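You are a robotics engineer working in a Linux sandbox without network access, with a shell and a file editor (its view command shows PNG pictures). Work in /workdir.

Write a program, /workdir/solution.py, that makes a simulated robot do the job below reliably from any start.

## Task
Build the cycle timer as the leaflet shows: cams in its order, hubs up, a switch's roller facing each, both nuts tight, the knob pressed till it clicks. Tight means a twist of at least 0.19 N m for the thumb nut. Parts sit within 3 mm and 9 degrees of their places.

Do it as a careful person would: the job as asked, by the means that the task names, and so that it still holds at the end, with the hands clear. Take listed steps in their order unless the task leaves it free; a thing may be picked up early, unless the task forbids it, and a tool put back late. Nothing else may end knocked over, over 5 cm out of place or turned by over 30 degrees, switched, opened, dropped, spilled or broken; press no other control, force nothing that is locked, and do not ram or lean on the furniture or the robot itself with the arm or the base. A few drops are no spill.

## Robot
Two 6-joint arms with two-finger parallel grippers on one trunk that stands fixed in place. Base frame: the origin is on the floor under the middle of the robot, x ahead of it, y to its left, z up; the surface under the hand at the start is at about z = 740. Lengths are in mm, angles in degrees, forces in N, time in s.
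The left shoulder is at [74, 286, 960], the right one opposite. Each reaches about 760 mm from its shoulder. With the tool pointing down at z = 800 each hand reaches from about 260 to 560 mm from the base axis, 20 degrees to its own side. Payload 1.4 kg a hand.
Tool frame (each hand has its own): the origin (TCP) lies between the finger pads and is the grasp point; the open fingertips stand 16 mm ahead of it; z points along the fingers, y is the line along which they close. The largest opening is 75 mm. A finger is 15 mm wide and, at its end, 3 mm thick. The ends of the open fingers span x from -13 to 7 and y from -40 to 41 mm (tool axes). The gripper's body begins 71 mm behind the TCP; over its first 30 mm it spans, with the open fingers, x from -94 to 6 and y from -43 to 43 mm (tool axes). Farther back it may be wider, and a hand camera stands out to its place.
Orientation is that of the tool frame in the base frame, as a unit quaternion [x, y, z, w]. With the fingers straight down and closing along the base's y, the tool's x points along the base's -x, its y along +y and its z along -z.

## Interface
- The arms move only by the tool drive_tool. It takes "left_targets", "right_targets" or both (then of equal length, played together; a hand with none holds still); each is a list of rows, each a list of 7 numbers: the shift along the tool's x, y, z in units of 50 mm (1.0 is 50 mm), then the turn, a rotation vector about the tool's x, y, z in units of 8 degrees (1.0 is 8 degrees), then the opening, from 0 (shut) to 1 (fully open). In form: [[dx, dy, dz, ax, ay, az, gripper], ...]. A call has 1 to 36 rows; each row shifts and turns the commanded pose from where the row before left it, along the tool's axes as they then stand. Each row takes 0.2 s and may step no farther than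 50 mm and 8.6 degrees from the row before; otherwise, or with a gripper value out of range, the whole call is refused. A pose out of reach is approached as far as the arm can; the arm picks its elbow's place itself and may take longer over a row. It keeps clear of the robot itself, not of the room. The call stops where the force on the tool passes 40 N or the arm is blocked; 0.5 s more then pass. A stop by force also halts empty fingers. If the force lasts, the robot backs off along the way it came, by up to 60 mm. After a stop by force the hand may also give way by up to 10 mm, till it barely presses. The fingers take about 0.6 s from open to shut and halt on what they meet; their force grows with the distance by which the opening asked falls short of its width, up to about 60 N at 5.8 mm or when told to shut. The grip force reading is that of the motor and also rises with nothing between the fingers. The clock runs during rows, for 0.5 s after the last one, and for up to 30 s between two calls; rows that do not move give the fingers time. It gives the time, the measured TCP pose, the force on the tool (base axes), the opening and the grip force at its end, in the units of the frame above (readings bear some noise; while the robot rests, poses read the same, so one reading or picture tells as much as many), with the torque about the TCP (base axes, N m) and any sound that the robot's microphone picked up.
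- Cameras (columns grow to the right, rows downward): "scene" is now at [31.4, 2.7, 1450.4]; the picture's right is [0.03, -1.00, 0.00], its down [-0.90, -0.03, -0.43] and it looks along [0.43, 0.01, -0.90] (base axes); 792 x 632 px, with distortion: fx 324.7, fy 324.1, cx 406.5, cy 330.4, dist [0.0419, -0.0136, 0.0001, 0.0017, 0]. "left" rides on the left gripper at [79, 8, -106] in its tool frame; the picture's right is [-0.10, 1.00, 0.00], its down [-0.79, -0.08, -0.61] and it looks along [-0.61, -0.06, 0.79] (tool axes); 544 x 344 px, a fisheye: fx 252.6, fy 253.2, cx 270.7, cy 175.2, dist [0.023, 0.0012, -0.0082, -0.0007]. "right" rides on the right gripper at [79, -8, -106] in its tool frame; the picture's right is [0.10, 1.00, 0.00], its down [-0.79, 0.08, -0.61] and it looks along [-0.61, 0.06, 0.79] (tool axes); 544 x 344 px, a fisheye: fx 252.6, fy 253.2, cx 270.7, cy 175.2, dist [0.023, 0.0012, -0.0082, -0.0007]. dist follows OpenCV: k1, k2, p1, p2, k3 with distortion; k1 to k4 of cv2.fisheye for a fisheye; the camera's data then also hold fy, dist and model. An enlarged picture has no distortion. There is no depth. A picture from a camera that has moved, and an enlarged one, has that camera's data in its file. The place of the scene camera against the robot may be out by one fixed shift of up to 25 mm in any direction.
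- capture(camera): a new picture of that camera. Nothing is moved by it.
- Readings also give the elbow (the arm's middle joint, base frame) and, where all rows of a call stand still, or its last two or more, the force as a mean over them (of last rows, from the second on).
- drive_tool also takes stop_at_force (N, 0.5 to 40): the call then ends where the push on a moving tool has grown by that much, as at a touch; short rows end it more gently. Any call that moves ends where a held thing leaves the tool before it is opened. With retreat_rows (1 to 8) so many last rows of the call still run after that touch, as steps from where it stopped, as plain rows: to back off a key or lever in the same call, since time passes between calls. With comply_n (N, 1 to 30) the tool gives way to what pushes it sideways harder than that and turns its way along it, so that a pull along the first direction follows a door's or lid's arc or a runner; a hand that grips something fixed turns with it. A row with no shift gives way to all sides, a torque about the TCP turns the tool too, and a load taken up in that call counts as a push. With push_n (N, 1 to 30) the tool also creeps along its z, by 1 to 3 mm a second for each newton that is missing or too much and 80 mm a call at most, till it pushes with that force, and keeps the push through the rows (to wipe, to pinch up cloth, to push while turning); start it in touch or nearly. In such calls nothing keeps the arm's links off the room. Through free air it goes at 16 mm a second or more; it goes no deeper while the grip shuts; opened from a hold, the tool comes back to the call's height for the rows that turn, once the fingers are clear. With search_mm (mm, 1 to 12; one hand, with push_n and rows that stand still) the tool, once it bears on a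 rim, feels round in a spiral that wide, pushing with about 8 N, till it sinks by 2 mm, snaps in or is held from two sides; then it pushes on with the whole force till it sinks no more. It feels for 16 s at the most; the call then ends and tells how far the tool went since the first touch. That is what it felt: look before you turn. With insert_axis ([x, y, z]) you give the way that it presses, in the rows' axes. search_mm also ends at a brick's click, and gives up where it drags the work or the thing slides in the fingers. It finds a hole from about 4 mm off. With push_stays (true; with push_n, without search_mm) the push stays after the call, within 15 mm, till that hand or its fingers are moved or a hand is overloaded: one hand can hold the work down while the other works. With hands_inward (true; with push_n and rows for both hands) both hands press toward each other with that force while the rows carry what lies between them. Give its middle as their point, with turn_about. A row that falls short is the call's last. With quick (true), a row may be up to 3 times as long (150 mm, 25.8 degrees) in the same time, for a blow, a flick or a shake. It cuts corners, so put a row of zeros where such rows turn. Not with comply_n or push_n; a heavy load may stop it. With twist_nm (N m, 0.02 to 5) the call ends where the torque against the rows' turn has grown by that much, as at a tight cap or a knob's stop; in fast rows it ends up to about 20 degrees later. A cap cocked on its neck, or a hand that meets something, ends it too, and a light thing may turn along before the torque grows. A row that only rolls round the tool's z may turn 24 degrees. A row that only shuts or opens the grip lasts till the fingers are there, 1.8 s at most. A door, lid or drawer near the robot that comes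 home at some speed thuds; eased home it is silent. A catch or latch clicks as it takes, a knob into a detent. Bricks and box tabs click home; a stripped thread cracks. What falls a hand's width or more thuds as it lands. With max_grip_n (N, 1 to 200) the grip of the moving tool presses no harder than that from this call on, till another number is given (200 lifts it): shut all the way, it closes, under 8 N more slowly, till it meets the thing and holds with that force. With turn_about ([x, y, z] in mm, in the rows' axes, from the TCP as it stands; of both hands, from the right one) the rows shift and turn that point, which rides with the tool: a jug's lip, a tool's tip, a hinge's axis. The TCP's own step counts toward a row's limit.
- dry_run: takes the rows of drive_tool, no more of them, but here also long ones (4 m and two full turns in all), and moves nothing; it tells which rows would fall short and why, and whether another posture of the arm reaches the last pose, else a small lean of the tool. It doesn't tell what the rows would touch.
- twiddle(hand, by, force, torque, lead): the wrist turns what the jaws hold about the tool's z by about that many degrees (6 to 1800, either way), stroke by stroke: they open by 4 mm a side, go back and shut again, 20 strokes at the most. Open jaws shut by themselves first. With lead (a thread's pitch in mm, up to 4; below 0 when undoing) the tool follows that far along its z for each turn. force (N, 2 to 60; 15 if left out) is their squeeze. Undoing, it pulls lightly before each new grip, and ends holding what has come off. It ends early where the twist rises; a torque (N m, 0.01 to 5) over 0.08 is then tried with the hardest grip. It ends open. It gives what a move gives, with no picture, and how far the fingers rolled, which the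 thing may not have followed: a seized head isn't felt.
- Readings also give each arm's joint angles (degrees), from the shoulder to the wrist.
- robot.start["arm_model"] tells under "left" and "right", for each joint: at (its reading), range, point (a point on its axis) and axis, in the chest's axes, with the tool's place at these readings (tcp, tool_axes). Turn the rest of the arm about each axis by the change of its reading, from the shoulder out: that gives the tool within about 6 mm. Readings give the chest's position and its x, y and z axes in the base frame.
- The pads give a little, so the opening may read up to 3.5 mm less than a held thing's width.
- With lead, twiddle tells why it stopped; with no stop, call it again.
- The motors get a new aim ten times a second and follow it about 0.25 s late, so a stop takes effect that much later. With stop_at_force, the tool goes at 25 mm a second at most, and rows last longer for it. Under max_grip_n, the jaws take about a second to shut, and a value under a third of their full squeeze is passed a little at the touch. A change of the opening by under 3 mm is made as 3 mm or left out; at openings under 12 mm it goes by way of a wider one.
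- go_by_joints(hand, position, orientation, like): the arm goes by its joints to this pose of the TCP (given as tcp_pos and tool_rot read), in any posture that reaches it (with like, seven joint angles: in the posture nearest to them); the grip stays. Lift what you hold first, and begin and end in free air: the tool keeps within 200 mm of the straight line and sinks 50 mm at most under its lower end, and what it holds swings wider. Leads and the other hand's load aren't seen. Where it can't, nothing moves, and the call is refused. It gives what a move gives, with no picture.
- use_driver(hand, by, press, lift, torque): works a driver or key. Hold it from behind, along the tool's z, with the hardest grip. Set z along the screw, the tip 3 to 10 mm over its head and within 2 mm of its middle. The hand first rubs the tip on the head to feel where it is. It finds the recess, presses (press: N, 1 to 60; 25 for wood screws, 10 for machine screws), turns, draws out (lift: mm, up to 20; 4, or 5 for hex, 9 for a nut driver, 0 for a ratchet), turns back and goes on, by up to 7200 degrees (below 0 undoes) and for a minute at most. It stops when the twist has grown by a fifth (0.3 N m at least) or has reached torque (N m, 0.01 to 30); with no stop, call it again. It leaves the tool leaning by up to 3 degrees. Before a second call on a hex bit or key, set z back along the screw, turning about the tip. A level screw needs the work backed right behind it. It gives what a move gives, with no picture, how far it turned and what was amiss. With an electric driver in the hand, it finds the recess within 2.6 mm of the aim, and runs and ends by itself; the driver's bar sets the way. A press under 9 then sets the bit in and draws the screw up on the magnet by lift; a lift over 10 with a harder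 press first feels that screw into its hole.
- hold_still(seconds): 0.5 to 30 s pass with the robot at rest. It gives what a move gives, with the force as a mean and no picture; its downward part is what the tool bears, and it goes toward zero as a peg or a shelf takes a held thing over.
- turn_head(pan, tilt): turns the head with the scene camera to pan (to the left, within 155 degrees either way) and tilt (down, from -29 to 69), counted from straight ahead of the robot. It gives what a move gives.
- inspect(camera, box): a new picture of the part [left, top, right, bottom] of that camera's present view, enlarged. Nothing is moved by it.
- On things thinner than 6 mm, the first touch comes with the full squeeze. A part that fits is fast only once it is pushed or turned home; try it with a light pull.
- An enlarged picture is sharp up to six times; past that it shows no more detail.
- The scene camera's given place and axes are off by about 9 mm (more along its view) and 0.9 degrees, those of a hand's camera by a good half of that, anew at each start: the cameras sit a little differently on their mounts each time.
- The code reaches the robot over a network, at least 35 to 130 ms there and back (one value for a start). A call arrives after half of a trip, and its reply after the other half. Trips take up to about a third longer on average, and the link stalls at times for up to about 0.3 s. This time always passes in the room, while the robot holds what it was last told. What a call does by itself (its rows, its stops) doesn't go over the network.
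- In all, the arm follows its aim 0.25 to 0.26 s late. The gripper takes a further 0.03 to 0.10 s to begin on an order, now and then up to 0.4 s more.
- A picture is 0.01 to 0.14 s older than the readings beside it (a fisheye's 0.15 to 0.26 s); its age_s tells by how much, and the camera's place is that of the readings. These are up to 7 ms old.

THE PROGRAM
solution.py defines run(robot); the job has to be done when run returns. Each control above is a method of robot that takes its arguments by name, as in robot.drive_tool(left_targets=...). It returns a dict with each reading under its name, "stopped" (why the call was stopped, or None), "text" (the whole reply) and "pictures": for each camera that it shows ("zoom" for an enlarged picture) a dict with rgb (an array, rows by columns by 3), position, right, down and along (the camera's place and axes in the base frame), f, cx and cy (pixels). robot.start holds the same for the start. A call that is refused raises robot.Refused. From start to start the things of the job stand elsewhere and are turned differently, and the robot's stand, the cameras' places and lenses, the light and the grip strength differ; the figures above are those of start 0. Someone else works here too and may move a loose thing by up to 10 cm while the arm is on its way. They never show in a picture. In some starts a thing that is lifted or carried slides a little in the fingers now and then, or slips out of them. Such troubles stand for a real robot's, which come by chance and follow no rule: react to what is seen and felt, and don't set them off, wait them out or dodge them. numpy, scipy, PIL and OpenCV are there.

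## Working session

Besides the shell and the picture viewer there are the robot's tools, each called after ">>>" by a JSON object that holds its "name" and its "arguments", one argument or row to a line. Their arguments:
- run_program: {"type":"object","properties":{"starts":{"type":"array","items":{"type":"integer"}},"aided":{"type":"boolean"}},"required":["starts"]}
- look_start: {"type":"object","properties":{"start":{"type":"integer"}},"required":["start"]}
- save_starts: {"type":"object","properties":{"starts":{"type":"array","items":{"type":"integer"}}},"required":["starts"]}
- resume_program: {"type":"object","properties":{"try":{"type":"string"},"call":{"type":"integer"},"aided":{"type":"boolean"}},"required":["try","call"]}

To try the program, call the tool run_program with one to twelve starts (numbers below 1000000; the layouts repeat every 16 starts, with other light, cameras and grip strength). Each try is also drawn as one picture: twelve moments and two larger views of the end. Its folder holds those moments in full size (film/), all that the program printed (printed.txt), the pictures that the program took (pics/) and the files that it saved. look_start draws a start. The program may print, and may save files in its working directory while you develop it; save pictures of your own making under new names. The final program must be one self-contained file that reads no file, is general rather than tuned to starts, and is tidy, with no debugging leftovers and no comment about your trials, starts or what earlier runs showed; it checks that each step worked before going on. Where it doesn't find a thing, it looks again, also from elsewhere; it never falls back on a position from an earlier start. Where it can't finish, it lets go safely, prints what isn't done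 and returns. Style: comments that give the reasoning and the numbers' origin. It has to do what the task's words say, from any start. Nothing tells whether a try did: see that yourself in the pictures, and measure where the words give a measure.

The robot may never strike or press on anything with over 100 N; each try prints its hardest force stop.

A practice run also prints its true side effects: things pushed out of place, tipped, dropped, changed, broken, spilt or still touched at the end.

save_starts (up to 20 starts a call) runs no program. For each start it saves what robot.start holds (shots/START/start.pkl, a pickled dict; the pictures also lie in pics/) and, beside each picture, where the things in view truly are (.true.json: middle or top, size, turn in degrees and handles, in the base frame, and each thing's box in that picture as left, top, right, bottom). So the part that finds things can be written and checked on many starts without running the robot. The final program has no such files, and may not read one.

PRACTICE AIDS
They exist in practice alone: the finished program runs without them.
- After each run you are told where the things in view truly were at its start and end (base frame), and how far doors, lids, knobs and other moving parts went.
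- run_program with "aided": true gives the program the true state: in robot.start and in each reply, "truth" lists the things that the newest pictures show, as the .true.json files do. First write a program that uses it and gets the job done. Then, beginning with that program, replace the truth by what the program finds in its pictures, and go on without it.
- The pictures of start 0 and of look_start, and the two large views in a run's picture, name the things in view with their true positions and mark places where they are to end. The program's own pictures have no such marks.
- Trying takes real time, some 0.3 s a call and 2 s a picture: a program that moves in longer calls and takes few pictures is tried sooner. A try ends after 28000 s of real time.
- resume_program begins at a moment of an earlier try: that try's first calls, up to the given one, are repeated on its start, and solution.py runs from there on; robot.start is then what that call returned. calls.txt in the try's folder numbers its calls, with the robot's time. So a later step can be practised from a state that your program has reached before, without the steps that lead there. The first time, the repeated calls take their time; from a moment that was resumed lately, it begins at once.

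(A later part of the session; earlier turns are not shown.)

```bash
cd /workdir && cat src/p5_plan.py
```

```text
# ---------------------------------------------------------------------------- planning

PAD = np.array([[-5.7, 0, 16], [7, 0, 16]])     # the ends of a fingertip, in tool axes
EYE = (79, 0, -106)                             # the camera, likewise
PLAY_AT_PICK, PLAY_AT_SEAT, PLAY_AT_NUT = 9., 4.5, 7.   # how far each finger stands off the part
HOVER = 30.
AJAR = 45       # the opening that lets the camera see what the shut fingertips are to touch
SLACK = 2.5     # in mm or degrees: what a plan keeps in hand for the errors of its doing


def pad_middle(height):
    """The middle of the pads, that far behind the fingertips; their back edge slants."""
    return np.array([.6 - .4 * (height - 3), 0, 16 - height])


def pad_contacts(outline, yaw, aside=0.):
    """Where two pads that close across the direction yaw meet the outline."""
    dense = Shape(0., .5)
    dense.edge(level(outline, 0), True)
    points = dense.points @ rz(yaw)
    points = points[abs(points[:, 0] - aside) < 6.3]
    return [points[sign * points[:, 1] > (sign * points[:, 1]).max() - .05].mean(0)[:2] for sign in (1, -1)]


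@lru_cache(maxsize=None)
def grasps_of(kind):
    """The ways to hold a kind: the tool's pose in its axes, the width held and a cost.

    Pitch (about the line along which the fingers close) leaves the pads flat on the part
    and lets the arm reach farther. Roll does that too, but lifts one pad off a thin part.
    """
    plate = kind.name == 'top plate'
    pitches = (0, 10, -10, 20, -20, 30, 38, -28 if kind is kind.upright else 44)
    # (roll, height of the fingertips over the part's underside); on its trestle the plate
    # lets the fingers go on past it.
    stances = [(roll, 0.) for roll in (0, 5, -5, 9, -9)]
    if plate:
        stances = [(0, 0.)] + [(roll, -3.5) for roll in (0, 5, -5, 9, -9, 14, -14)]
    grasps = []
    for yaw in range(0, 360, kind.grips_every):
        one, other = pad_contacts(kind.outline, yaw)
        width, middle = one[1] - other[1], (one[1] + other[1]) / 2
        # A pad that lands on the flank of a lobe would turn the cam as the fingers shut.
        skew = max(abs(a[0] - b[0]) + 4 * abs(a[1] - b[1] - width)
                   for a, b in (pad_contacts(kind.outline, yaw, aside) for aside in (-1.5, 0, 1.5)))
        for pitch, (roll, tips), along in product(pitches, stances, (0, 20, -20, 64, -64) if plate else (0,)):
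            R = pointing_down(yaw, pitch, roll)
            ends = np.vstack([PAD + (0, sign * width / 2, 0) for sign in (1, -1)]) @ R.T
            lowest = ends[:, 2].reshape(2, 2).min(1)
            z = tips - (lowest.max() if tips < 0 else lowest.min())
            T = pose(R, (*(rz(yaw) @ (along, middle, 0) - R @ pad_middle(kind.waist))[:2], z))
            cost = (min(skew, 10) * .4 + .12 * abs(pitch) + .004 * pitch ** 2 + .6 * abs(roll)
                    + .07 * abs(along))
            grasps.append(SimpleNamespace(T=T, width=width, cost=cost, yaw=yaw, tilt=(pitch, roll),
                                          tips=tips, along=along))
    return grasps


def tips_of(T, width):
    """The height of the lowest corner of the fingertips."""
    return min(apply(T, PAD + (0, sign * width / 2, 0))[:, 2].min() for sign in (1, -1))


def opening_for(width, play):
    return int(min(75, round(width + 2 * play)))


def gripping_points(width, play):
    """The hand both shut on the part and opened from it."""
    return hand_points(opening_for(width, 0), opening_for(width, play))


def reach_cost(world, side, T, rise, slack=0.):
    """For tool poses that are to be reached from rise above; infinite if out of reach.
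    Two millimetres of room for the arm count as much as a degree for a joint."""
    q = world.joints(side, T)
    margin = np.array(np.minimum(joint_margin(q), joint_margin(world.joints(side, shift(z=rise) @ T)) + 1))
    reached = margin > 0
    margin[reached] = np.minimum(margin[reached], 3 + world.arm_room(side, q[reached]) / 2)
    return np.where(margin < 3 - slack, np.inf, .08 * np.maximum(13 - margin, 0) ** 2)


def tight_cost(clearance, least, slack=0.):
    return np.inf if clearance < least - slack else .15 * max(least + 7 - clearance, 0) ** 2


def table_cost(obstacles, T, width):
    """For a tool pose that takes a part off the table or sets it down."""
    points = gripping_points(width, PLAY_AT_PICK)
    T = shift(z=max(0, obstacles.table - tips_of(T, width))) @ T
    if apply(T, points[points[:, 2] < -20])[:, 2].min() < obstacles.table + 8:
        return np.inf
    return tight_cost(min(obstacles.clearance(T, points),
                          obstacles.clearance(shift(z=HOVER) @ T, points) - 1), 2.)


def seat_cost(obstacles, T, width, may_stop_short, slack=0.):
    """For a tool pose that fits a part, and how far above its seat the part is let go.
    The shaft or a post can be in the hand's way; the part then slides the last bit."""
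    points = gripping_points(width, PLAY_AT_SEAT)
    pads = points[:, 2] > 10        # these end beside the part, just above the one below
    options = []
    for short in (1., 4., 7., 10., 13.) if may_stop_short else (1.,):
        at = shift(z=short) @ T
        clearance = min(obstacles.clearance(at, points[~pads]), obstacles.clearance(at, points[pads]) + 4)
        options.append((tight_cost(clearance, 2.5, slack) + .4 * short, short))
        if clearance > 9:
            break
    return min(options)


def seat_turns(kind):
    """The turns of a part that all leave it as the leaflet shows."""
    return np.arange(0, 360, kind.repeats or 15)


def fitting_costs(world, side, thing, seat, obstacles):
    """For each grasp, the cost of fitting the part from it with this arm."""
    grasps = grasps_of(thing.kind)
    tools = world.place(world.frame) @ seat.pose @ np.array([g.T for g in grasps])
    costs = reach_cost(world, side, tools, seat.rise)
    for i in np.flatnonzero(np.isfinite(costs)):
        if abs(grasps[i].tilt[1]) > (9 if thing.name == 'top plate' else 5) or grasps[i].along:
            costs[i] = np.inf
        else:
            costs[i] += seat_cost(obstacles, tools[i], grasps[i].width, seat.slides)[0]
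    # Grasps that differ by a turn that the part does not show are as good as their best.
    keys, best = [(g.yaw % (thing.kind.repeats or 15), g.tilt, g.tips, g.along) for g in grasps], {}
    for key, cost in zip(keys, costs):
        best[key] = min(cost, best.get(key, np.inf))
    # A tilted grasp costs again here, as the fit is harder to see and to feel.
    return np.array([best[key] + grasp.cost for key, grasp in zip(keys, grasps)])


def lookout(world, side, obstacles, T):
    """A cost, and the tool's pose for a look at what it is to touch at T: right above, or
    farther out if the robot's platform would hide it from there."""
    options = []
    for out in (0, 25, 50):
        above = shift(out, 0, HOVER) @ T
        free = obstacles.distances(np.linspace(apply(above, EYE), T[:3, 3], 20), slice(2)).min()
        stretch = out and .04 * out + reach_cost(world, side, above, 0., SLACK)
        options.append((tight_cost(free / 2, 2.) + stretch, above))
        if free > 18:
            break
    return min(options, key=lambda option: option[0])


def taking_costs(world, side, thing, obstacles):
    """A part that lies on something is best gripped with the fingertips past it. If they
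    cannot go past, they may come down on what it lies on."""
    grasps, raised = grasps_of(thing.kind), thing.rest > 0
    tools = world.place(thing) @ np.array([shift(z=3 * (raised and g.tips == 0)) @ g.T for g in grasps])
    costs = reach_cost(world, side, tools, HOVER)
    costs += [g.cost + (30 * raised if g.tips == 0 else 0 if raised else np.inf) for g in grasps]
    for i in np.flatnonzero(np.isfinite(costs)):
        costs[i] += table_cost(obstacles, tools[i], grasps[i].width) + lookout(world, side, obstacles, tools[i])[0]
    for failed in thing.failed_grasps:      # those within 30 mm and 30 degrees of it count as alike
        costs += 12 * ((norm((tools - failed)[:, :3, 3], axis=1) < 30)
                       & (norm((tools - failed)[:, :3, :3], axis=(1, 2)) < .73))
    return costs


def tipping(kind, held):
    """How to let a fallen part go so that it falls on toward upright: a cost, and its pose
    over the table. The more the hand is pitched, the sooner its body meets the table, and
    the farther the part has to drop."""
    part, hand = apply(held @ kind.lie, kind.upright.shape.points), hand_points(0)
    margins = np.where(hand[:, 2] < -20, 10, .5)
    options = [(np.inf, None)]
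    for pitch in range(-84, 85, 2):
        R = pointing_down(0, pitch)
        tilt, drop = tilt_of(pose(R) @ held @ kind.lie), (margins - hand @ R[2]).max() + (part @ R[2]).min()
        if tilt < kind.balance:
            height = max(drop, 0) - (part @ R[2]).min()
            options.append((2 * max(drop, 0) + .2 * tilt, pose(R, (0, 0, height)) @ held))
    return min(options, key=lambda option: option[0])


@lru_cache(maxsize=None)
def tipping_costs(kind):
    return np.array([np.inf if g.tilt[1] else tipping(kind, inv(g.T))[0] for g in grasps_of(kind)])


def free_spots(world, kind, obstacles):
    """Places to set a part down, with their cost. The table's rim is not known, but it
    lies outside the hull of the places where things were found."""
    spots = level(np.mgrid[190:700:15, -450:600:15].reshape(2, -1).T, world.table + 4)
    spots = spots[world.beyond(spots[:, :2]) < 10]
    room = obstacles.distances(spots).min(0) - min(kind.radius, 30)
    return spots[room > 14, :2], .006 * np.maximum(55 - room[room > 14], 0) ** 2


def nearest_spot(world, arm):
    """A pose at which the arm can be rid of its load as it holds it. A fallen part is tipped
    toward upright if that can be done, and is given room to topple, well inside the table."""
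    kind, obstacles = arm.load.kind, world.obstacles()
    xy, crowding = free_spots(world, kind, obstacles)
    stance = None if kind is kind.upright else tipping(kind, arm.held)[1]
    if stance is None:
        stance = pose()
    else:
        crowding = 4 * crowding + .15 * np.maximum(world.beyond(xy) + 70, 0)
    places = np.array([pose(rz(yaw), (*p, world.table)) for p in xy for yaw in range(0, 360, 20)]) @ stance
    tools = places @ inv(arm.held)
    costs = np.repeat(crowding, 18) + reach_cost(world, arm.side, tools, HOVER)
    costs += .02 * norm(places[:, :2, 3] - arm.tool[:2, 3], axis=1)
    for k in np.argsort(costs)[:np.isfinite(costs).sum()]:
        if (table_cost(obstacles, tools[k], arm.read('width')) < 3
                and obstacles.clearance(places[k], part_points(kind)) > 10):
            return places[k]
    raise Trouble(f'there is no room to set the {kind.name} down')


def plan_relay(world, thing, takes, fits, obstacles):
    """The cheapest way by a spot on the table: (cost, arm, grasp, the part's pose there)."""
    kind, grasps = thing.kind, grasps_of(thing.kind)
    tools = np.array([g.T for g in grasps])
    xy, crowding = free_spots(world, kind, obstacles)
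    if not len(xy):
        return None
    places = np.array([pose(rz(yaw), (*p, world.table)) for p in xy for yaw in range(0, 360, 20)])
    legs = []
    for costs in (takes, {side: fits[side] + [g.cost for g in grasps] for side in fits}):
        ranked = sorted((cost, side, i) for side in costs for i, cost in enumerate(costs[side])
                        if np.isfinite(cost) and (costs is takes or grasps[i].tips >= 0))
        # The best of each tilt come first, so that a far spot is not ruled out for want of pitch.
        firsts = list({(side, grasps[i].tilt): (cost, side, i) for cost, side, i in ranked[::-1]}.values())
        chosen = list(dict.fromkeys(ranked[:6] + sorted(firsts)[:10]))
        if not chosen:
            return None
        table = np.array([cost + reach_cost(world, side, places @ tools[i], HOVER) for cost, side, i in chosen])
        legs.append((chosen, table))
    totals = legs[0][1].min(0) + legs[1][1].min(0) + np.repeat(crowding, 18)
    totals += .004 * norm(places[:, :2, 3] - world.place(world.frame)[:2, 3], axis=1)
    points, best = part_points(kind), None
    for tried, k in enumerate(np.argsort(totals)):
        if not np.isfinite(totals[k]) or (best and (totals[k] > best[0] or tried > 150)):
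            break
        total = totals[k] + tight_cost(obstacles.clearance(places[k], points), 8.)
        picks = []
        for chosen, table in legs:
            extra = [(table[j, k] - table[:, k].min()
                      + table_cost(obstacles, places[k] @ tools[chosen[j][2]], grasps[chosen[j][2]].width), j)
                     for j in np.argsort(table[:, k])[:3] if np.isfinite(total + table[j, k])]
            cost, j = min(extra, default=(np.inf, 0))
            total += cost
            picks.append(chosen[j])
        if np.isfinite(total) and (not best or total < best[0]):
            best = total, picks[0][1], grasps[picks[0][2]], places[k]
    return best


def plan(world, thing, seat):
    """The next leg of a part's way to its seat: (cost, arm, grasp, spot). The spot is None
    where the part goes straight to its seat or, if it has fallen over, is tipped back at once.
    Gives None if no arm can take it."""
    obstacles, kind, grasps = world.obstacles(without=thing), thing.kind, grasps_of(thing.kind)
    fits = {side: fitting_costs(world, side, thing, seat, obstacles) if kind is kind.upright else tipping_costs(kind)
            for side in SIDE}
    takes = {side: taking_costs(world, side, thing, obstacles) for side in SIDE}
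    options = []
    for side in SIDE:
        costs = takes[side] + fits[side]
        options.append((costs.min(), side, grasps[np.argmin(costs)], None))
    # What a second grasp is worth against a cramped or tilted one; a third is worth less.
    relay_cost = 9. * (1 + thing.relays)
    floor = min(c.min() for c in takes.values()) + min(c.min() for c in fits.values())
    if min(option[0] for option in options) > floor + relay_cost:
        relay = plan_relay(world, thing, takes, fits, obstacles)
        if relay:
            options.append((relay[0] + relay_cost, *relay[1:]))
    best = min(options, key=lambda option: option[0])
    return best if np.isfinite(best[0]) else None


def plan_dragging(world, thing, inward=0.):
    """For a part that no hand can take where it lies. A hand that only has to touch it can
    lean much farther. Gives (arm, the tool's pose in the part's axes with the lowest corner
    of the shut fingertips on its middle, the way to a better place). There the corner hooks
    into a disc's hole; only if that is too far is the disc touched by so much farther inward."""
    kind, obstacles, here = thing.kind, world.obstacles(without=thing), world.place(thing)
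    corners = np.vstack([PAD + (0, y, 0) for y in (-2, 2)])
    leans = list(product((10, -10, 20, -20, 30, -28, 36, 41), (0, 15, -15, 30, -30, 42, -42, 50, -50)))
    homeward = min((apply(inv(here), arm_base(side))[:2] for side in SIDE), key=norm)
    top = np.r_[inward * homeward / norm(homeward), kind.height]
    touches, leaning = [], []
    for yaw, lean in product(range(0, 360, 15), leans):
        R = pointing_down(yaw, *lean)
        tips = corners @ R.T
        touches.append(pose(R, top - tips[tips[:, 2] < tips[:, 2].min() + .1].mean(0)))
        leaning.append(.002 * (lean[0] ** 2 + 2 * lean[1] ** 2))
    tools = here @ np.array(touches)
    xy, crowding = free_spots(world, kind, obstacles)
    lengths = norm(xy - here[:2, 3], axis=1)
    stretch = np.min([norm(xy - arm_base(side)[:2], axis=1) for side in SIDE], axis=0)
    costs = crowding + .03 * lengths + .1 * (np.maximum(stretch - 470, 0) + np.maximum(280 - xy[:, 0], 0))
    room = min(6., obstacles.clearance(here, part_points(kind)) - 1)
    for k in (k for k in np.argsort(costs) if 25 < lengths[k] < 220):
        way = xy[k] - here[:2, 3]
        steps = [shift(*share * way) for share in np.linspace(0, 1, int(lengths[k] / 12) + 2)]
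        if any(obstacles.clearance(step @ here, part_points(kind)) < room for step in steps):
            continue
        options = []
        for side in SIDE:
            reaches = np.max([reach_cost(world, side, step @ tools, HOVER, 1.) for step in steps], axis=0)
            options += [(cost, side, i) for i, cost in enumerate(reaches + leaning) if np.isfinite(cost)]
        for _, side, i in sorted(options):
            (blindness, above), shut = lookout(world, side, obstacles, tools[i]), hand_points(0)
            if (apply(tools[i], shut[shut[:, 2] < -20])[:, 2].min() > world.table + 12
                    and np.isfinite(blindness) and obstacles.clearance(above, hand_points(0, AJAR)) > 3
                    and all(obstacles.clearance(step @ tools[i], shut) > 3 for step in steps)):
                return side, touches[i], way
    return plan_dragging(world, thing, .6 * kind.radius) if kind.disc and not inward else None


def plan_turning(world, nut):
    """How to turn a nut that sits on its stud: (arm, the tool's pose in the nut's axes at
    yaw 0, the yaws at which a stroke begins and ends). Clockwise from above tightens.

    Pitched by some 12 degrees, the wrist stands right over the nut, so that a stroke is the
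    wrist's work alone; more pitch reaches farther.
    """
    obstacles, axis, options = world.obstacles(without=nut), world.place(nut), []
    points, yaws = gripping_points(2 * nut.kind.radius, PLAY_AT_NUT), np.arange(0, 720, 5.)
    for side, pitch in product(SIDE, (12, 20, 28, 4)):
        R = pointing_down(0, pitch)
        grip = pose(R, (0, 0, nut.kind.waist) - R @ pad_middle(8.))
        tools = np.array([axis @ pose(rz(yaw)) @ grip for yaw in yaws[:72]])
        free = np.isfinite(reach_cost(world, side, tools, 15.))
        for i in np.flatnonzero(free):
            free[i] = obstacles.clearance(tools[i], points[points[:, 2] < 5]) > 4
        ends = np.flatnonzero(~np.tile(free, 2))        # twice round, for runs that pass yaw 0
        k = np.argmax(np.diff(ends))
        first, last = yaws[ends[k + 1] - 1], yaws[ends[k] + 1]
        options.append((first - last - 2 * abs(pitch - 12), side, grip, first, last))
    _, side, grip, first, last = max(options, key=lambda option: option[0])
    if first - last < 30:
        raise Trouble('a thumb nut is out of reach for turning')
    return side, grip, first, last


def plan_pressing(world, knob):
    """The arm and the tool's pose for pressing the knob with the shut fingertips. Pitched
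    by 10 degrees, the wrist stands over the fingertips and has nothing to bear."""
    obstacles, options = world.obstacles(without=knob), []
    top = world.place(knob) @ shift(z=knob.kind.height)
    for side, pitch in product(SIDE, (10, 18, 26, 2)):
        turns = [pointing_down(yaw, pitch) for yaw in range(0, 360, 10)]
        tools = np.array([top @ pose(R, -R @ PAD[1]) for R in turns])     # the tips' lower edge
        costs = reach_cost(world, side, tools, 20.) + .4 * abs(pitch - 10)
        costs += .05 * np.nan_to_num(abs(world.joints(side, tools)[:, 5]))
        options += [(cost, side, T) for cost, T in zip(costs, tools) if np.isfinite(cost)]
    for _, side, T in sorted(options, key=lambda option: option[0]):
        if obstacles.clearance(T, hand_points(0)) > 5:
            return side, T
    raise Trouble('the knob is out of reach for pressing')


def seats_in_order(cams):
    """The leaflet's steps as (kind's name, seat). A seat has the part's pose in the frame's
    axes, the height at which it meets the tips that it goes over, where those are, and the
    depth past which it is surely on them."""
    def seat(x, z, entry, holes, slides=True, sure=3.5):
        return SimpleNamespace(pose=shift(x, 0, z), entry=entry, rise=entry - z + 18, sure=sure,
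                               holes=np.array(holes, float), slides=slides, thing=None)

    def on_shaft(z, slides=True):
        return seat(SHAFT_X, z, SHAFT_TOP, [[0, 0, 0]], slides)

    def on_pins(z):
        return seat(PINS_X, z, PINS_TOP, [[0, -PINS_Y, 0], [0, PINS_Y, 0]], sure=5.5)
    steps = [('spacer', on_pins(0)), ('ratchet wheel', on_shaft(0))]
    for layer, cam in enumerate(cams):
        steps += [('switch', on_pins(8 + layer * LAYER)), (cam, on_shaft(8 + layer * LAYER))]
    steps.append(('top plate', seat(0, POSTS_TOP, SHAFT_TOP, [[x, 0, 0] for x in (-POSTS_X, SHAFT_X, POSTS_X)])))
    # A nut meets its stud's point 2.3 mm over the thread, and drops 6.5 mm from there.
    steps += [('thumb nut', seat(x, POSTS_TOP + 3, STUDS_TOP + 2.3, [[0, 0, 0]], False, 2.8))
              for x in (POSTS_X, -POSTS_X)]
    return steps + [('dial', on_shaft(POSTS_TOP + 3)), ('knob', on_shaft(POSTS_TOP + 11, False))]
```

```bash
cd /workdir && for r in runs/03[01]_start*; do awk -v r=$r '/STEP 12/,/STEP 13/ {if ($3=="plan") p=$0; if ($3=="stroke") s=$0; if ($3=="pick") {k=$0}; if ($3=="grip") {sub(/.*cost/,"",p); sub(/.*stroke/,"",s); sub(/\].*aim/," aim",s); sub(/.*off/,"",k); print substr(r,6), substr(p,1,38), "|", substr(s,1,19), "|", substr(k,1,22), "|", $4}}' $r/dbg.txt; done
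```

```text
030_start82  18.8 180 (20, 0) [ 562.19 -100.56] [3 |  0.71 [ 0.01  0.15  |  [-2.71 -1.98 -4.76  0 | 33.10
030_start82  4.6 0 (0, 0) [379.91 116.39] None |  2.06 [ 0.03  0.94  |  [-1.25  0.43 -1.97 -0 | 33.10
030_start83  27.0 180 (0, 14) [591.56  37.65] [310 |  0.65 [-0.09  1.17  |  [ 0.81 -2.57 -3.78  0 | 32.80
030_start83  1.6 0 (0, 0) [304.   139.28] None |  2.36 [-0.24  1.41  |  [-0.19  1.59 -1.57  0 | 33.00
030_start84  40.4 0 (-10, -14) [607.03 -50.93] [32 |  0.63 [ 0.03  0.08  |  [  3.71  10.04 -11.21 | 0.00
030_start84  53.7 180 (38, 14) [627.41 -47.89] [46 |  0.60 [ 0.02  1.28  |  [-5.83 -5.96 -6.13  0 | 0.00
030_start84  72.8 0 (-20, -14) [655.87 -44.42] [32 |  0.60 [-0.16 -0.15  |  [ 4.68  5.07 -5.58 -0 | 0.00
030_start84  25.6 180 (0, 0) [497.32 -88.45] [325. |  1.45 [ 0.04  0.56  |  [-0.71 -1.79 -1.23  0 | 33.10
030_start84  15.4 0 (-20, 0) [321.57 102.18] None |  2.16 [ 0.12  0.64  |  [-1.03 -0.28 -3.75  0 | 33.10
030_start84  15.4 0 (-20, 0) [325.89 103.62] None |  2.12 [-0.    0.25  |  [-1.22  0.01 -4.39 -0 | 33.10
030_start86  11.7 0 (20, 0) [476.54 -43.72] None |  0.71 [-0.02  0.58  |  [-1.66  0.39 -1.53 -0 | 33.10
030_start88  12.8 180 (10, 0) [492.7 -63.3] [280.  |  0.79 [ 0.02  0.4   |  [-0.5  -0.34 -1.26  0 | 33.20
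030_start88  1.6 0 (0, 0) [279.49 134.84] None |  2.43 [ 0.1   1.27  |  [-0.65  1.33 -1.41 -0 | 33.10
030_start89  11.9 180 (0, 0) [479.2  -92.75] [295. |  0.83 [ 0.    0.79  |  [ 1.87  0.2   1.82 -0 | 33.40
030_start89  1.7 180 (0, 0) [296.17 149.65] None |  2.44 [ 0.03  1.44  |  [-0.36  0.66 -0.86  0 | 33.20
030_start90  19.8 180 (0, 14) [568.33 -52.33] [355 |  0.68 [-0.03  0.02  |  [ 1.27 -4.26 -4.71  0 | 32.80
030_start90  1.6 0 (0, 0) [352.2   75.88] None |  2.00 [ 0.04  0.6   |  [-1.34  1.07 -1.74 -0 | 33.10
030_start91  14.6 0 (20, 0) [611.17 205.11] None |  0.67 [-0.06 -0.01  |  [ 0.57 -0.34  0.71 -0 | 33.30
030_start92  13.8 0 (0, 0) [ 523.68 -164.05] [340. |  0.80 [-0.03  0.81  |  [-0.29  1.89 -0.38 -0 | 33.40
030_start92  13.8 0 (0, 0) [ 523.51 -166.87] [340. |  0.80 [-0.06  0.6   |  [-0.25  1.88 -4.47 -0 | 33.20
030_start92  4.2 180 (0, 0) [338.38 118.21] None |  2.15 [ 0.03  1.23  |  [-0.74  0.74 -1.39  0 | 33.20
030_start92  4.2 180 (0, 0) [342.55 116.88] None |  2.15 [-0.01  1.    |  [-1.3  -0.49 -1.37  0 | 33.20
030_start92  4.2 180 (0, 0) [340.94 112.35] None |  2.15 [-0.03  1.26  |  [-0.9  -1.16 -1.33 -0 | 33.20
030_start92  4.2 180 (0, 0) [372.25 102.04] None |  1.97 [-0.07  0.99  |  [-3.18  0.7  -1.91 -0 | 33.20
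030_start93  11.2 180 (0, 0) [460.69 -61.95] [400. |  0.83 [ 0.01  0.62  |  [ 0.06 -0.44 -0.12  0 | 33.20
030_start93  1.6 180 (0, 0) [398.15  72.29] None |  1.80 [-0.04  0.6   |  [-0.73  0.2  -0.63 -0 | 33.20
030_start95  12.9 180 (10, 0) [494.44 -64.36] [310 |  0.78 [ 0.09  0.75  |  [-1.17  0.22 -0.73  0 | 33.20
030_start95  1.6 0 (0, 0) [308.59 121.78] None |  2.26 [ 0.11  1.81  |  [ 0.81  0.44  0.15  0 | 33.00
031_start100  31.5 0 (-20, -14) [630.26 -43.66] [40 |  0.61 [-0.03  0.17  |  [ 2.55  4.9  -5.66 -0 | 0.00
031_start101  15.2 180 (20, 0) [529.95 -68.68] [340 |  0.74 [ 0.09  0.85  |  [-0.31 -0.13  0.68 -0 | 33.10
031_start101  1.6 0 (0, 0) [339.3  165.06] None |  2.31 [ 0.03  0.87  |  [-0.62  1.54 -1.39 -0 | 33.10
031_start103  12.8 180 (10, 0) [498.38 -74.45] [280 |  0.80 [-0.08  0.54  |  [-1.13 -1.27 -2.76  0 | 33.40
031_start103  1.6 0 (0, 0) [277.48 132.06] None |  2.39 [-0.08  1.65  |  [-0.49  0.58 -0.66  0 | 33.00
031_start105  12.1 180 (0, 0) [480.1  -92.09] [295. |  0.82 [ 0.01  0.31  |  [-1.57 -0.26 -2.32  0 | 33.30
031_start105  1.7 180 (0, 0) [294.42 147.15] None |  2.41 [-0.15  1.27  |  [-2.3   0.78 -1.47 -0 | 33.00
031_start107  16.1 0 (20, 0) [613.16 202.77] None |  0.67 [ 0.07  0.82  |  [ 0.59 -1.62  2.75  0 | 33.40
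031_start107  5.0 0 (10, 0) [537.72 135.47] None |  1.44 [-0.12  0.41  |  [-1.64  1.09  0.24 -0 | 33.10
031_start108  14.3 0 (0, 0) [ 521.51 -164.44] [340. |  0.80 [ 0.08  0.46  |  [-0.44  0.72 -2.4  -0 | 33.40
031_start108  4.5 180 (0, 0) [337.12 116.06] None |  2.15 [ 0.02  1.1   |  [-0.88 -0.47 -2.05  0 | 33.10
031_start109  11.2 180 (0, 0) [460.35 -60.02] [370. |  0.83 [ 0.04  0.84  |  [-1.23 -0.68 -0.36  0 | 33.50
031_start109  1.6 180 (0, 0) [368.32  72.2 ] None |  1.91 [ 0.04  0.79  |  [-0.44 -0.15 -1.49  0 | 33.10
031_start110  11.3 0 (0, 0) [477.95 -72.23] [355. - |  0.80 [-0.04  0.23  |  [-0.11  0.38 -0.63 -0 | 33.40
031_start110  1.6 0 (0, 0) [355.48 -45.31] None |  1.61 [ 0.08  0.4   |  [-0.97 -1.7  -2.39  0 | 33.10
031_start111  13.0 180 (10, 0) [496.24 -66.01] [310 |  0.79 [ 0.    0.84  |  [ 1.59  1.32  4.67 -0 | 33.40
031_start111  1.6 0 (0, 0) [307.31 118.25] None |  2.25 [ 0.    1.5   |  [-0.42  0.82 -0.65  0 | 33.10
031_start96  26.7 180 (-10, 14) [ 636.03 -162.09]  |  0.66 [ 0.03  0.32  |  [ 0.58 -3.61 -4.31  0 | 32.90
031_start96  14.8 0 (0, 0) [ 574.85 -168.59] None |  1.38 [-0.03  1.4   |  [-0.17  0.75  1.59  0 | 33.10
031_start97  22.5 0 (-10, -14) [593.2  -54.41] [32 |  0.66 [ 0.01  0.52  |  [ 1.02  3.35 -3.91 -0 | 33.00
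031_start97  1.6 180 (0, 0) [323.95  61.96] None |  2.09 [ 0.06  0.7   |  [-0.97  0.11 -1.83  0 | 33.00
031_start98  19.3 180 (20, 0) [564.63 -98.14] [370 |  0.71 [ 0.13  0.45  |  [-1.76  0.33 -1.92  0 | 33.10
031_start98  4.8 0 (0, 0) [368.71 133.64] None |  2.12 [-0.01  0.78  |  [-0.43  0.88 -1.24 -0 | 33.10
```

```bash
cd /workdir && grep -B14 -A8 "TROUBLE" runs/031_start107/dbg.txt | cut -c1-170; echo; grep -B10 -A22 "TROUBLE" runs/031_start110/dbg.txt | cut -c1-170
```

```text
 473  666.1 CONTACT white cam [-0.58 -0.13 26.08 -1.11  1.05 -0.05] depth 10.5 cam [ 62.97 -41.48] (0, 0)
 474  668.6 slid [-0.65 -0.19  0.39 -0.03  0.19 -0.07] short 1.00 [0.6, -0.3, 1.3]
 477  671.8 fit measure frame score 0.77 n 516 misfit 0.00 spread [1.3  1.3  0.86 0.26 0.25 0.25]
 477  671.8 learn frame left score 0.77 surprise 1.4 [ 1.28 -0.07  0.49  0.07 -0.4   0.05]
 477  671.8 fit seat white cam score 0.72 n 276 [ 0.02 -0.14  0.56 -0.2   0.2  -0.13] [0.72 0.7  0.7  0.7  0.24 0.24 0.24 0.24 0.13 0.13]
 477  671.8 ==== STEP 12 top plate  real 1481 cpu 99
 477  671.8 plan top plate left cost 16.1 0 (20, 0) [613.16 202.77] None
 478  673.3 route (0, 0, 7, 7) (2, 0.25, 25)
 480  677.9 fit measure top plate score 0.81 n 314 misfit 1.00 spread [2.24 2.56 1.07 0.26 0.26 0.64]
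 480  677.9 learn top plate left score 0.81 surprise 3.1 [ 5.37  3.96  0.91  0.3  -0.36 -0.85]
 482  682.0 settle [-0.16 -0.34 -0.89  0.48  0.02 -0.08] droop [ 0.05  0.17  0.14 -0.05  0.09 -0.04] at [-11.  77.  28.  57. -12.  42.]
 483  683.6 stroke 0.67 [ 0.07  0.82  1.81 -1.13 -0.18 -0.01] aim 0.70 [2.1, 0.2, -0.4]
 483  683.6 pick off [ 0.59 -1.62  2.75  0.24 -0.02 -0.03]
 484  685.3 grip 33.40 34.00 49.80
 484  685.3 TROUBLE a pose is out of the left arm's reach 
 487  688.4 put down top plate [535.   135.   738.44] tilt 0 [-19.  58.  69.  41. -16.  61.]
 488  689.3 route (0, 0, 8, 7) (2, 0.25, 25)
 492  696.8 plan top plate left cost 5.0 0 (10, 0) [537.72 135.47] None
 493  697.8 route (0, 0, 7, 7) (2, 0.25, 25)
 495  699.0 fit measure top plate score 0.75 n 314 misfit 1.06 spread [3.53 3.38 0.97 0.26 0.26 3.02]
 495  699.0 learn top plate left score 0.75 surprise 1.2 [ 0.98  1.89  1.11  0.03 -0.09 -0.43]
 497  703.1 settle [ 0.01  0.35 -0.51  0.03 -0.01 -0.03] droop [-0.    0.05 -0.04  0.12  0.09 -0.07] at [-22.  64.  55.  53.  -7.  59.]
 498  704.7 stroke 1.44 [-0.12  0.41  0.37 -0.31  0.04  0.07] aim 1.77 [-1.1, -0.6, 2.7]

 316  508.7 ==== STEP 7 yellow cam  real 1040 cpu 72
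 316  508.7 plan yellow cam left cost 20.4 60 (-20, 0) [176.09 208.48] [250.  30.]
 317  512.4 route (0, 3, 10, 9) (2, 0.25, 25)
 319  515.0 fit measure yellow cam score 0.80 n 285 misfit 0.29 spread [2.36 2.29 0.93 0.28 0.29 1.91]
 319  515.0 learn yellow cam left score 0.80 surprise 1.5 [ 1.72 -0.66  1.27 -0.32  0.21  0.85]
 322  521.0 settle [-0.07 -0.11 -0.35  0.27  0.11 -0.06] droop [-0.    0.29  0.27 -0.04 -0.03 -0.07] at [-22.  26. 138.  32. -10. -25.]
 323  522.7 stroke 3.50 [ 0.17  2.58 -0.26  0.08 -0.03  0.02] aim 1.57 [1.9, -0.4, 7.5]
 323  522.7 pick off [-2.86 -0.93 -1.77  0.06 -0.27 -0.09]
 324  524.3 grip 42.70 44.15 47.20
 326  525.7 fit load yellow cam score 0.21 n 288 [ 0.21  0.13 -0.41  0.28  0.58 -1.07]
 326  525.7 TROUBLE the yellow cam is not seen in the fingers 
 328  528.0 put down yellow cam [220.   255.   738.17] tilt 0 [ 13.  25. 144.  24. -16. -49.]
 329  528.9 route (0, 0, 8, 8) (4, 0.08, 14)
 333  537.4 plan yellow cam left cost 13.8 0 (-10, 0) [220.41 254.91] None
 334  540.1 route (0, 0, 16, 9) (2, 0.25, 25)
 336  543.0 fit measure yellow cam score 0.78 n 325 misfit 0.42 spread [3.62 3.41 1.02 0.26 0.31 3.02]
 336  543.0 learn yellow cam left score 0.78 surprise 1.2 [ 1.9   3.4  -0.36  0.14  0.06  0.09]
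 338  547.3 settle [ 0.11 -0.04 -0.11 -0.02 -0.04  0.07] droop [-0.03  0.25  0.15  0.06  0.01 -0.09] at [ -9.  22. 139.  26.  -4. -13.]
 339  548.9 stroke 3.29 [ 0.05  1.85 -0.28  0.21  0.12 -0.02] aim 2.11 [0.2, -0.2, 9.0]
 339  548.9 pick off [-3.62  0.04 -2.38  0.06 -0.65 -0.09]
 340  550.8 grip 36.00 37.24 47.00
 342  552.2 fit load yellow cam score 0.76 n 282 [-0.44 -0.17  0.16 -0.2  -0.2  -0.37]
 342  552.2 turn cost 3.81 short 7.00
 343  553.2 route (0, 0, 11, 9) (2, 0.25, 25)
 345  555.7 fit load yellow cam score 0.69 n 283 [-0.04 -0.13  0.01 -0.45  0.36 -0.13]
 346  555.7 fit measure frame score 0.72 n 454 misfit 0.00 spread [1.34 1.38 0.88 0.26 0.26 0.26]
 346  555.7 learn frame left score 0.72 surprise 2.3 [-3.02 -0.41 -0.83 -0.07  0.26 -0.23]
 348  560.3 settle [-0.05  0.1   0.25 -0.24  0.06 -0.02] droop [ 0.01  0.23  0.11  0.05 -0.   -0.06] at [-24.  38.  79.  69.  -8. -48.]
 349  560.3 fit load yellow cam score 0.68 n 284 [-0.11  0.08  0.3   0.19 -0.42  0.12]
 350  560.3 fit measure frame score 0.73 n 490 misfit 0.00 spread [1.27 1.32 0.89 0.26 0.26 0.26]
 350  560.3 learn frame left score 0.73 surprise 1.6 [-2.03  0.44 -0.    0.08  0.33 -0.03]
 350  560.3 miss 1.28 [-1.07 -0.7  57.27 -0.14 -0.75 -0.11] height 4.0
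 351  563.8 settle [-0.12 -0.08  0.19 -0.21  0.2   0.08] droop [-0.01  0.27  0.2  -0.04  0.02 -0.07] at [-24.  38.  78.  70.  -9. -48.]
```

```bash
cd /workdir && grep -B12 -A6 "TROUBLE" runs/031_start98/dbg.txt | grep -v "learn\|route" | cut -c1-150 | head -70; ls runs/031_start110/ov | grep "^032"; sed -n 195,346p src/p7_eyes.py
```

```text
 293  457.9 TROUBLE the green cam was not found 
 300  469.7 fit spot green cam score 0.69 n 328 0.68 [621.95  75.98 732.7 ] 30.56 lie 0
 300  469.7 plan green cam left cost 39.7 255 (30, -9) [620.08  77.01] [400. 120.]
 303  474.1 fit measure green cam score 0.62 n 317 misfit 0.12 spread [2.11 2.29 1.04 0.26 0.27 2.83]
 305  478.4 settle [ 0.06  0.18 -0.56  0.34  0.1  -0.1 ] droop [-0.01  0.24  0.03  0.15 -0.09  0.03] at [-19.  72.  43.  39. -20.  46.]
 306  480.0 stroke 1.24 [ 0.06  0.2   0.62 -0.7   0.04 -0.08] aim 1.63 [-5.1, 1.6, 2.5]
 306  480.0 pick off [-0.96  2.73 -1.64 -0.52 -0.21 -0.12]
 307  481.6 grip 35.80 38.11 46.10
 308  483.9 STOPPED drive_tool stopped in row 4 (left hand): the held thing left the tool; the commanded pose is now the measured one | time: 483.9 le
 308  483.9 TROUBLE the left arm was stopped: stopped in row 4 (left hand): the held thing left the tool; the commanded pose is now the measured one 
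 317  494.0 fit spot green cam score 0.81 n 331 0.78 [621.99  75.12 731.23] 24.83 lie 0
 317  494.0 plan green cam left cost 35.0 15 (30, 9) [618.88  77.1 ] [400. 135.]
 320  499.5 fit fallen green cam 0 score 0.63 n 326 [ 3.15 -4.17  0.89 -0.37 -0.74 -0.  ]
 320  499.5 fit fallen green cam 180 score 0.48 n 243 [   3.18   -4.21   -2.11    0.76   -0.68 -149.92]
 322  504.5 settle [-0.03 -0.19  0.04 -0.19  0.09  0.16] droop [ 0.01  0.3  -0.15  0.27 -0.06 -0.  ] at [-25.  78.  29.  50.  21. -60.]
 323  506.1 stroke 1.22 [-0.01  0.18  0.49 -0.57  0.1  -0.12] aim 1.70 [0.4, -0.4, 3.0]
 323  506.1 pick off [-3.21 -2.91 -2.45  0.56 -0.57 -0.24]
 324  507.7 grip 43.00 44.24 45.10
 326  509.1 fit load green cam score 0.56 n 292 [ 0.64 -0.39  1.52 -0.52 -0.67  0.8 ]
 326  509.1 put down green cam [400.   135.   735.58] tilt 0 [-33.  31. 121.  16.  27. -84.]
 328  513.4 STOPPED drive_tool stopped in row 10 (left hand): the held thing left the tool; the commanded pose is now the measured one | time: 513.4 l
 328  513.4 TROUBLE the left arm was stopped: stopped in row 10 (left hand): the held thing left the tool; the commanded pose is now the measured one 
 337  524.5 fit spot green cam score 0.54 n 244 0.44 [511.47  36.84 734.08] -69.01 lie 180
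 337  524.5 plan green cam right cost 143.9 150 (44, 0) [510.44  37.64] None
 342  538.8 fit fallen green cam 0 score 0.41 n 325 [ -0.13   3.2    0.85   0.03  -0.19 -30.44]
--
 520  821.7 fit seat switch score 0.75 n 245 [ 0.08  0.13 -0.27 -0.3   0.32  0.24] [0.75 0.57 0.56 0.56 0.25 0.23 0.18 0.18 0.16 0.16]
 520  821.7 ==== STEP 9 red cam  real 1581 cpu 103
 520  821.7 plan red cam left cost 37.5 15 (38, -9) [688.24 159.03] [400. 135.]
 523  826.5 fit measure red cam score 0.61 n 337 misfit 0.35 spread [2.26 2.88 1.07 0.26 0.26 2.46]
 525  831.0 settle [ 0.08 -1.06  1.98 -0.97 -0.17 -0.12] droop [ 0.03  0.28  0.27 -0.13 -0.06  0.1 ] at [ -9.  79.  31.  35. -21.  35.]
 526  832.6 stroke 1.16 [-0.03  1.28 -2.51  1.46  0.13  0.17] aim 0.68 [-5.2, 2.0, 1.5]
 526  832.6 pick off [-4.34  2.23 -4.02 -0.22 -0.3   0.14]
 527  834.1 grip 43.00 44.25 45.70
 529  835.5 fit load red cam score 0.36 n 296 [ 9.61  4.31  2.32  6.13  0.21 13.91]
 529  835.5 TROUBLE the red cam is not seen in the fingers 
 531  838.1 put down red cam [670.  180.  734.2] tilt 0 [ -9.  66.  58.  19. -15.  26.]
 536  846.2 plan red cam left cost 36.2 15 (38, 0) [666.93 180.5 ] [400. 135.]
 539  849.5 fit measure red cam score 0.62 n 337 misfit 0.22 spread [3.75 3.43 1.03 0.26 0.26 3.02]
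--
 701 1119.7 settle [-0.07  0.17 -0.05  0.    0.05  0.05] droop [ 0.03  0.03 -0.04  0.21  0.01  0.01] at [-36.  35. 113.  31.  -2.  82.]
 702 1121.3 stroke 2.12 [-0.01  0.78 -0.16  0.25 -0.    0.  ] aim 2.15 [-1.6, 0.5, 6.1]
 702 1121.3 pick off [-0.43  0.88 -1.24 -0.06  0.04  0.13]
 703 1122.9 grip 33.10 34.00 45.10
 705 1124.3 fit load top plate score 0.77 n 245 [ 0.14  0.01 -0.47 -0.09  0.17 -0.21]
 705 1124.3 turn cost 3.92 short 1.00
 708 1132.3 fit load top plate score 0.71 n 244 [ 0.01 -0.01 -0.58  0.47 -0.59 -0.  ]
 709 1132.3 fit measure frame score 0.90 n 164 misfit 0.00 spread [1.27 1.31 0.87 0.25 0.25 0.25]
 711 1136.4 STOPPED drive_tool stopped in row 7 (left hand): the held thing left the tool; the commanded pose is now the measured one | time: 1136.4 l
 711 1136.4 TROUBLE the left arm was stopped: stopped in row 7 (left hand): the held thing left the tool; the commanded pose is now the measured one 
 716 1140.7 fit measure frame score 0.81 n 378 misfit 0.00 spread [1.29 1.34 0.87 0.25 0.25 0.25]
 716 1140.7 fit seat top plate score 0.65 n 196 [-0.31  0.24 -0.01 -0.09 -0.05 -0.22] [0.65 0.63 0.62 0.53 0.52 0.5  0.5  0.44 0.41 0.42]
 716 1140.7 ==== STEP 13 thumb nut  real 2222 cpu 132
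 716 1140.7 plan thumb nut left cost 3.4 0 (0, 0) [434.17 311.93] None
0326_load_yellow_cam.jpg
        world, arm = self.world, self.arms[view.camera]
        back, hand = inv(world.camera(view)), inv(world.mounts[arm.side])
        screens = [(fingers_shape(round(view.width)), hand, 1.5)]
        if arm.load and thing is not arm.load:
            screens.append((arm.load.kind.shape, hand @ arm.held, 1.5))
        if thing and thing is not arm.load:
            here = world.place(thing)[:3, 3]
            screens += [(other.kind.shape, back @ world.place(other), 1.) for other in world.things
                        if other is not thing and (other.mapped or other.seat is not None)
                        and norm(world.place(other)[:3, 3] - here) < 130 + other.kind.radius
                        and not (thing.kind is CLOSED_FRAME and other.name == 'top plate')]
        return screens

    def measure(self, arm, thing, view=None):
        """Where the arm sees a mapped thing, or None if it is not there. The pose is in the
        terms of this arm's model here and now, so it holds more finely than the map."""
        world, kind = self.world, thing.kind
        view = view or arm.look(apply(world.place(thing), corners_of(thing, 14 if arm.looks > 1 else 45)))
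        expected, spread = world.expect(view, thing)
        screens = self.screens(view, thing)
        leeway = np.r_[5, 5, 2 * spread[2] + 1, 2 * spread[3:5] + .3, 6]
        turn = np.clip(3 * spread[5], 6, 180) if thing.turn_is_sure else 180.
        for radius, turn in ((np.clip(3 * spread[:2].max(), 6, 50), turn), (25 + kind.radius / 2, 180.)):
            fit = recognise(kind, expected, view, radius, turn, screens, leeway)
            if thing is world.frame or .25 < fit.score < .7:
                fit = polish(kind.shape, fit, expected, view, screens, leeway)
            if .25 < fit.score < .5:        # at full stretch the arm's model may be out in range
                nudged = nudge(kind.shape, fit, view, screens, (5, 5, 40, 2, 2, 6), (1.5, 1.5, 1.5, 2, 2, 4))
                fit = nudged if nudged.score > .6 else fit
            if kind.key and turn <= 90:
                fit = right_way_round(kind, fit, view, screens, leeway, .12)
            misfit = colour_misfit(kind, fit.T, view)
            dbg_fit('measure ' + thing.name, view, kind.shape, fit, screens, 'misfit', misfit, 'spread', spread)  # DEV
            if fit.score < kind.least_score or misfit > 2.:
                continue
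            if not (thing.turn_is_sure and world.learn(view, thing, fit)):
                world.put(thing, world.camera(view) @ fit.T)
                if not world.learn(view, thing, fit):
                    continue
            thing.turn_is_sure = True
            arm.looks += 1
            return world.camera(view) @ fit.T
        return None

    def measure_fallen(self, arm, thing):
        """The same for a part that has fallen; it also finds which way up that lies."""
        world = self.world
        view = arm.look(apply(world.place(thing), corners_of(thing, 20)))
        expected, screens = inv(world.camera(view)) @ world.place(thing), self.screens(view, thing)
        sightings = []
        for kind in thing.kind.upright.lies:
            fit = recognise_fallen(kind, expected, view, 18., screens)
            sightings.append((evidence(kind, fit, view), kind, fit))
            dbg_fit('fallen %s %.0f' % (kind.name, tilt_of(kind.lie)), view, kind.shape, fit, screens, untwist(inv(expected) @ fit.T))  # DEV
        _, kind, fit = max(sightings, key=lambda sighting: sighting[0])
        if fit.score < kind.least_score or colour_misfit(kind, fit.T, view) > 2.:
            return None
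        world.lay(thing, kind, view, fit)
        return world.place(thing)

    def measure_load(self, arm, just_taken=False):
        """Finds how the part lies in the fingers now."""
        kind, mount = arm.load.kind, self.world.mounts[arm.side]
        if arm.has_lost_load():
            raise Trouble(f'the {kind.name} slipped out of the fingers')
        view = arm.look(apply(arm.tool @ arm.held, corners_of(arm.load, 10)))
        expected, screens, leeway = inv(mount) @ arm.held, self.screens(view, arm.load), (3, 3, 2, 3, 3, 4)
        fit = fit_shape(kind.shape, expected, view, screens, leeway, 1.5)
        # A disc turns only by rolling between the fingers; its hole tells more than the clutter
        # behind it only if there is reason to ask.
        rolled = kind.disc and (just_taken or norm((fit.T - expected)[:3, 3]) > 1.2)
        if rolled or fit.score < .7:
            fit = max(fit, recognise(kind, expected, view, 8., 16., screens, leeway), key=lambda f: f.score)
        if fit.score < .7:
            fit = polish(kind.shape, fit, expected, view, screens, leeway)
        if fit.score < .5:
            fit = nudge(kind.shape, fit, view, screens, (3, 3, 10, 3, 3, 4), (1.2, 1.2, 1.5, 4, 4, 3))
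        dbg_fit('load ' + kind.name, view, kind.shape, fit, screens, untwist(inv(expected) @ fit.T))  # DEV
        if fit.score < kind.least_score:
            raise Trouble(f'the {kind.name} is not seen in the fingers')
        arm.held = mount @ fit.T

    def calibrate(self, arm):
        """Looks at the frame and at parts with the wrist turned three ways, which tells the
        joints' offsets apart."""
        world = self.world

        def face(thing, distance, roll):
            q = self.viewpoint(arm.side, world.place(thing)[:3, 3], distance, roll, thing)
            if q is not None:
                arm.travel(q)
            return q is not None
        if not any(face(world.frame, 340, roll) and self.find_bearings(arm) for roll in (0, -45, 45, -90)):
            raise Trouble(f'the {arm.side} hand\'s camera did not find its bearings')
        near = sorted((thing for thing in world.things if thing.mapped and thing is not world.frame
                       and thing.kind.repeats and not thing.kind.disc),
                      key=lambda thing: abs(norm((world.place(thing)[:3, 3] - arm_base(arm.side))[:2]) - 400))
        for thing, distance, roll in zip([world.frame] + near, (300, 260, 230), (70, -70, 0)):
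            if face(thing, distance, roll):
                self.measure(arm, thing)
        arm.calibrated = True

    def find_bearings(self, arm):
        """An arm's first look is at the frame, which nothing else resembles."""
        world, frame = self.world, self.world.frame
        if not arm.find_mount():
            return False
        view = arm.look(apply(world.place(frame), corners_of(frame, 55)))
        fit = recognise_blindly(frame.kind, world.expect(view, frame)[0], view, self.screens(view, frame))
        dbg_fit('measure frame', view, frame.kind.shape, fit)  # DEV
        return fit.score > .55 and world.learn(view, frame, fit)

    def scan(self, centre, sides=tuple(SIDE)):
        """Looks for the missing things on one patch, with the nearer hand that can."""
        point = np.r_[centre, self.world.table]
        for side in sorted(sides, key=lambda side: norm((point - arm_base(side))[:2])):
            if self.viewpoint(side, point, 320) is not None:
                arm = self.ready(side)
                q = self.viewpoint(side, point, 320)
                if q is not None:
                    arm.opening = 75.
                    arm.travel(q)
                    view = arm.look(point + level(arc(150, count=12), 0))
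                    self.enter(self.spot(view, centre, 130., self.screens(view)))
                    return

    def search(self, wanted, near=None):
        """Scans the table by hand till wanted() holds. With no pose to begin near, what lies
        under the robot's platform or behind its arms comes first, since the head cannot see it."""
        patches = [(x, y) for x in (220, 70, 400, 580) for y in range(660, -661, -165)
                   if x > 100 or abs(y) > PLATFORM_HALF[1]]
        if near is not None:
            patches.sort(key=lambda patch: norm(patch - near[:2, 3]))
        for patch in patches:
            if not wanted() and norm(np.array(self.world.found_at) - patch, axis=1).min() < 190:
                self.scan(patch)

    def find(self, thing):
        """Maps a missing thing: where it was, then from the head, then by hand all over."""
        def found():
            return thing.mapped
        if thing.last_seen is not None:
            self.scan(thing.last_seen[:2, 3])
        if not found():
            self.survey()
        self.search(found, thing.last_seen)
        if not found():
            thing.vain_searches += 1
            thing.not_at, thing.has_fallen = [], thing.has_fallen or thing.vain_searches > 1
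            raise Trouble(f'the {thing.name} was not found')
```

```bash
cd /workdir && awk '$1>=342 && $1<=440' runs/031_start98/dbg.txt | grep "green" | grep -v "learn" | cut -c1-150 | head -50
```

```text
 342  538.8 fit fallen green cam 0 score 0.41 n 325 [ -0.13   3.2    0.85   0.03  -0.19 -30.44]
 342  538.8 fit fallen green cam 180 score 0.66 n 244 [ 0.21  2.96 -2.   -0.04 -0.31 -0.48]
 348  549.0 fit load green cam score 0.56 n 232 [ 4.16 -2.57 -0.77 -0.56 -1.02  0.03]
 348  549.0 put down green cam [442.55 -45.04 818.14] tilt 67 [11. 59. 92. 29. 67. 88.]
 356  566.3 fit spot green cam score 0.77 n 332 0.74 [449.77 -89.85 733.69] 69.28 lie 0
 356  566.3 plan green cam left cost 12.4 0 (-10, 0) [448.98 -90.  ] None
 361  582.0 fit fallen green cam 0 score 0.80 n 312 [-0.32 -2.42  1.78 -0.52  0.19 -0.65]
 361  582.0 fit fallen green cam 180 score 0.54 n 230 [  -0.44   -2.41   -1.04   -0.94   -0.2  -150.56]
 367  591.4 fit load green cam score 0.70 n 284 [-2.03 -0.11  2.06 -0.57 -0.05 -0.4 ]
 370  594.9 fit load green cam score 0.68 n 283 [-0.    0.02 -0.03 -0.27  1.36  0.  ]
 374  599.3 fit load green cam score 0.66 n 283 [ 0.02  0.02  0.04  0.16 -0.14  0.03]
 377  602.5 fit load green cam score 0.70 n 284 [-0.02 -0.02 -0.02 -0.06  0.13 -0.05]
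 380  605.7 fit load green cam score 0.67 n 283 [-0.05  0.02  0.09  0.11  0.13  0.08]
 383  609.0 fit load green cam score 0.67 n 283 [ 0.    0.01 -0.01  0.02 -0.01 -0.  ]
 386  611.2 fit load green cam score 0.65 n 283 [ 0.07 -0.03 -0.08 -0.15 -0.26 -0.07]
 387  611.2 CONTACT green cam [ 0.37  0.41 63.75  0.14 -0.34 -0.07] depth 5.9 cam [-52.29   5.09] (0, 0)
 391  618.5 fit seat green cam score 0.47 n 263 [ 0.48 -0.2  -0.49  1.16 -0.07  0.08] [0.42 0.42 0.41 0.4  0.34 0.3  0.25 0.2  0.2  0.18]
```

View /workdir/runs/031_start110/ov/0326_load_yellow_cam.jpg

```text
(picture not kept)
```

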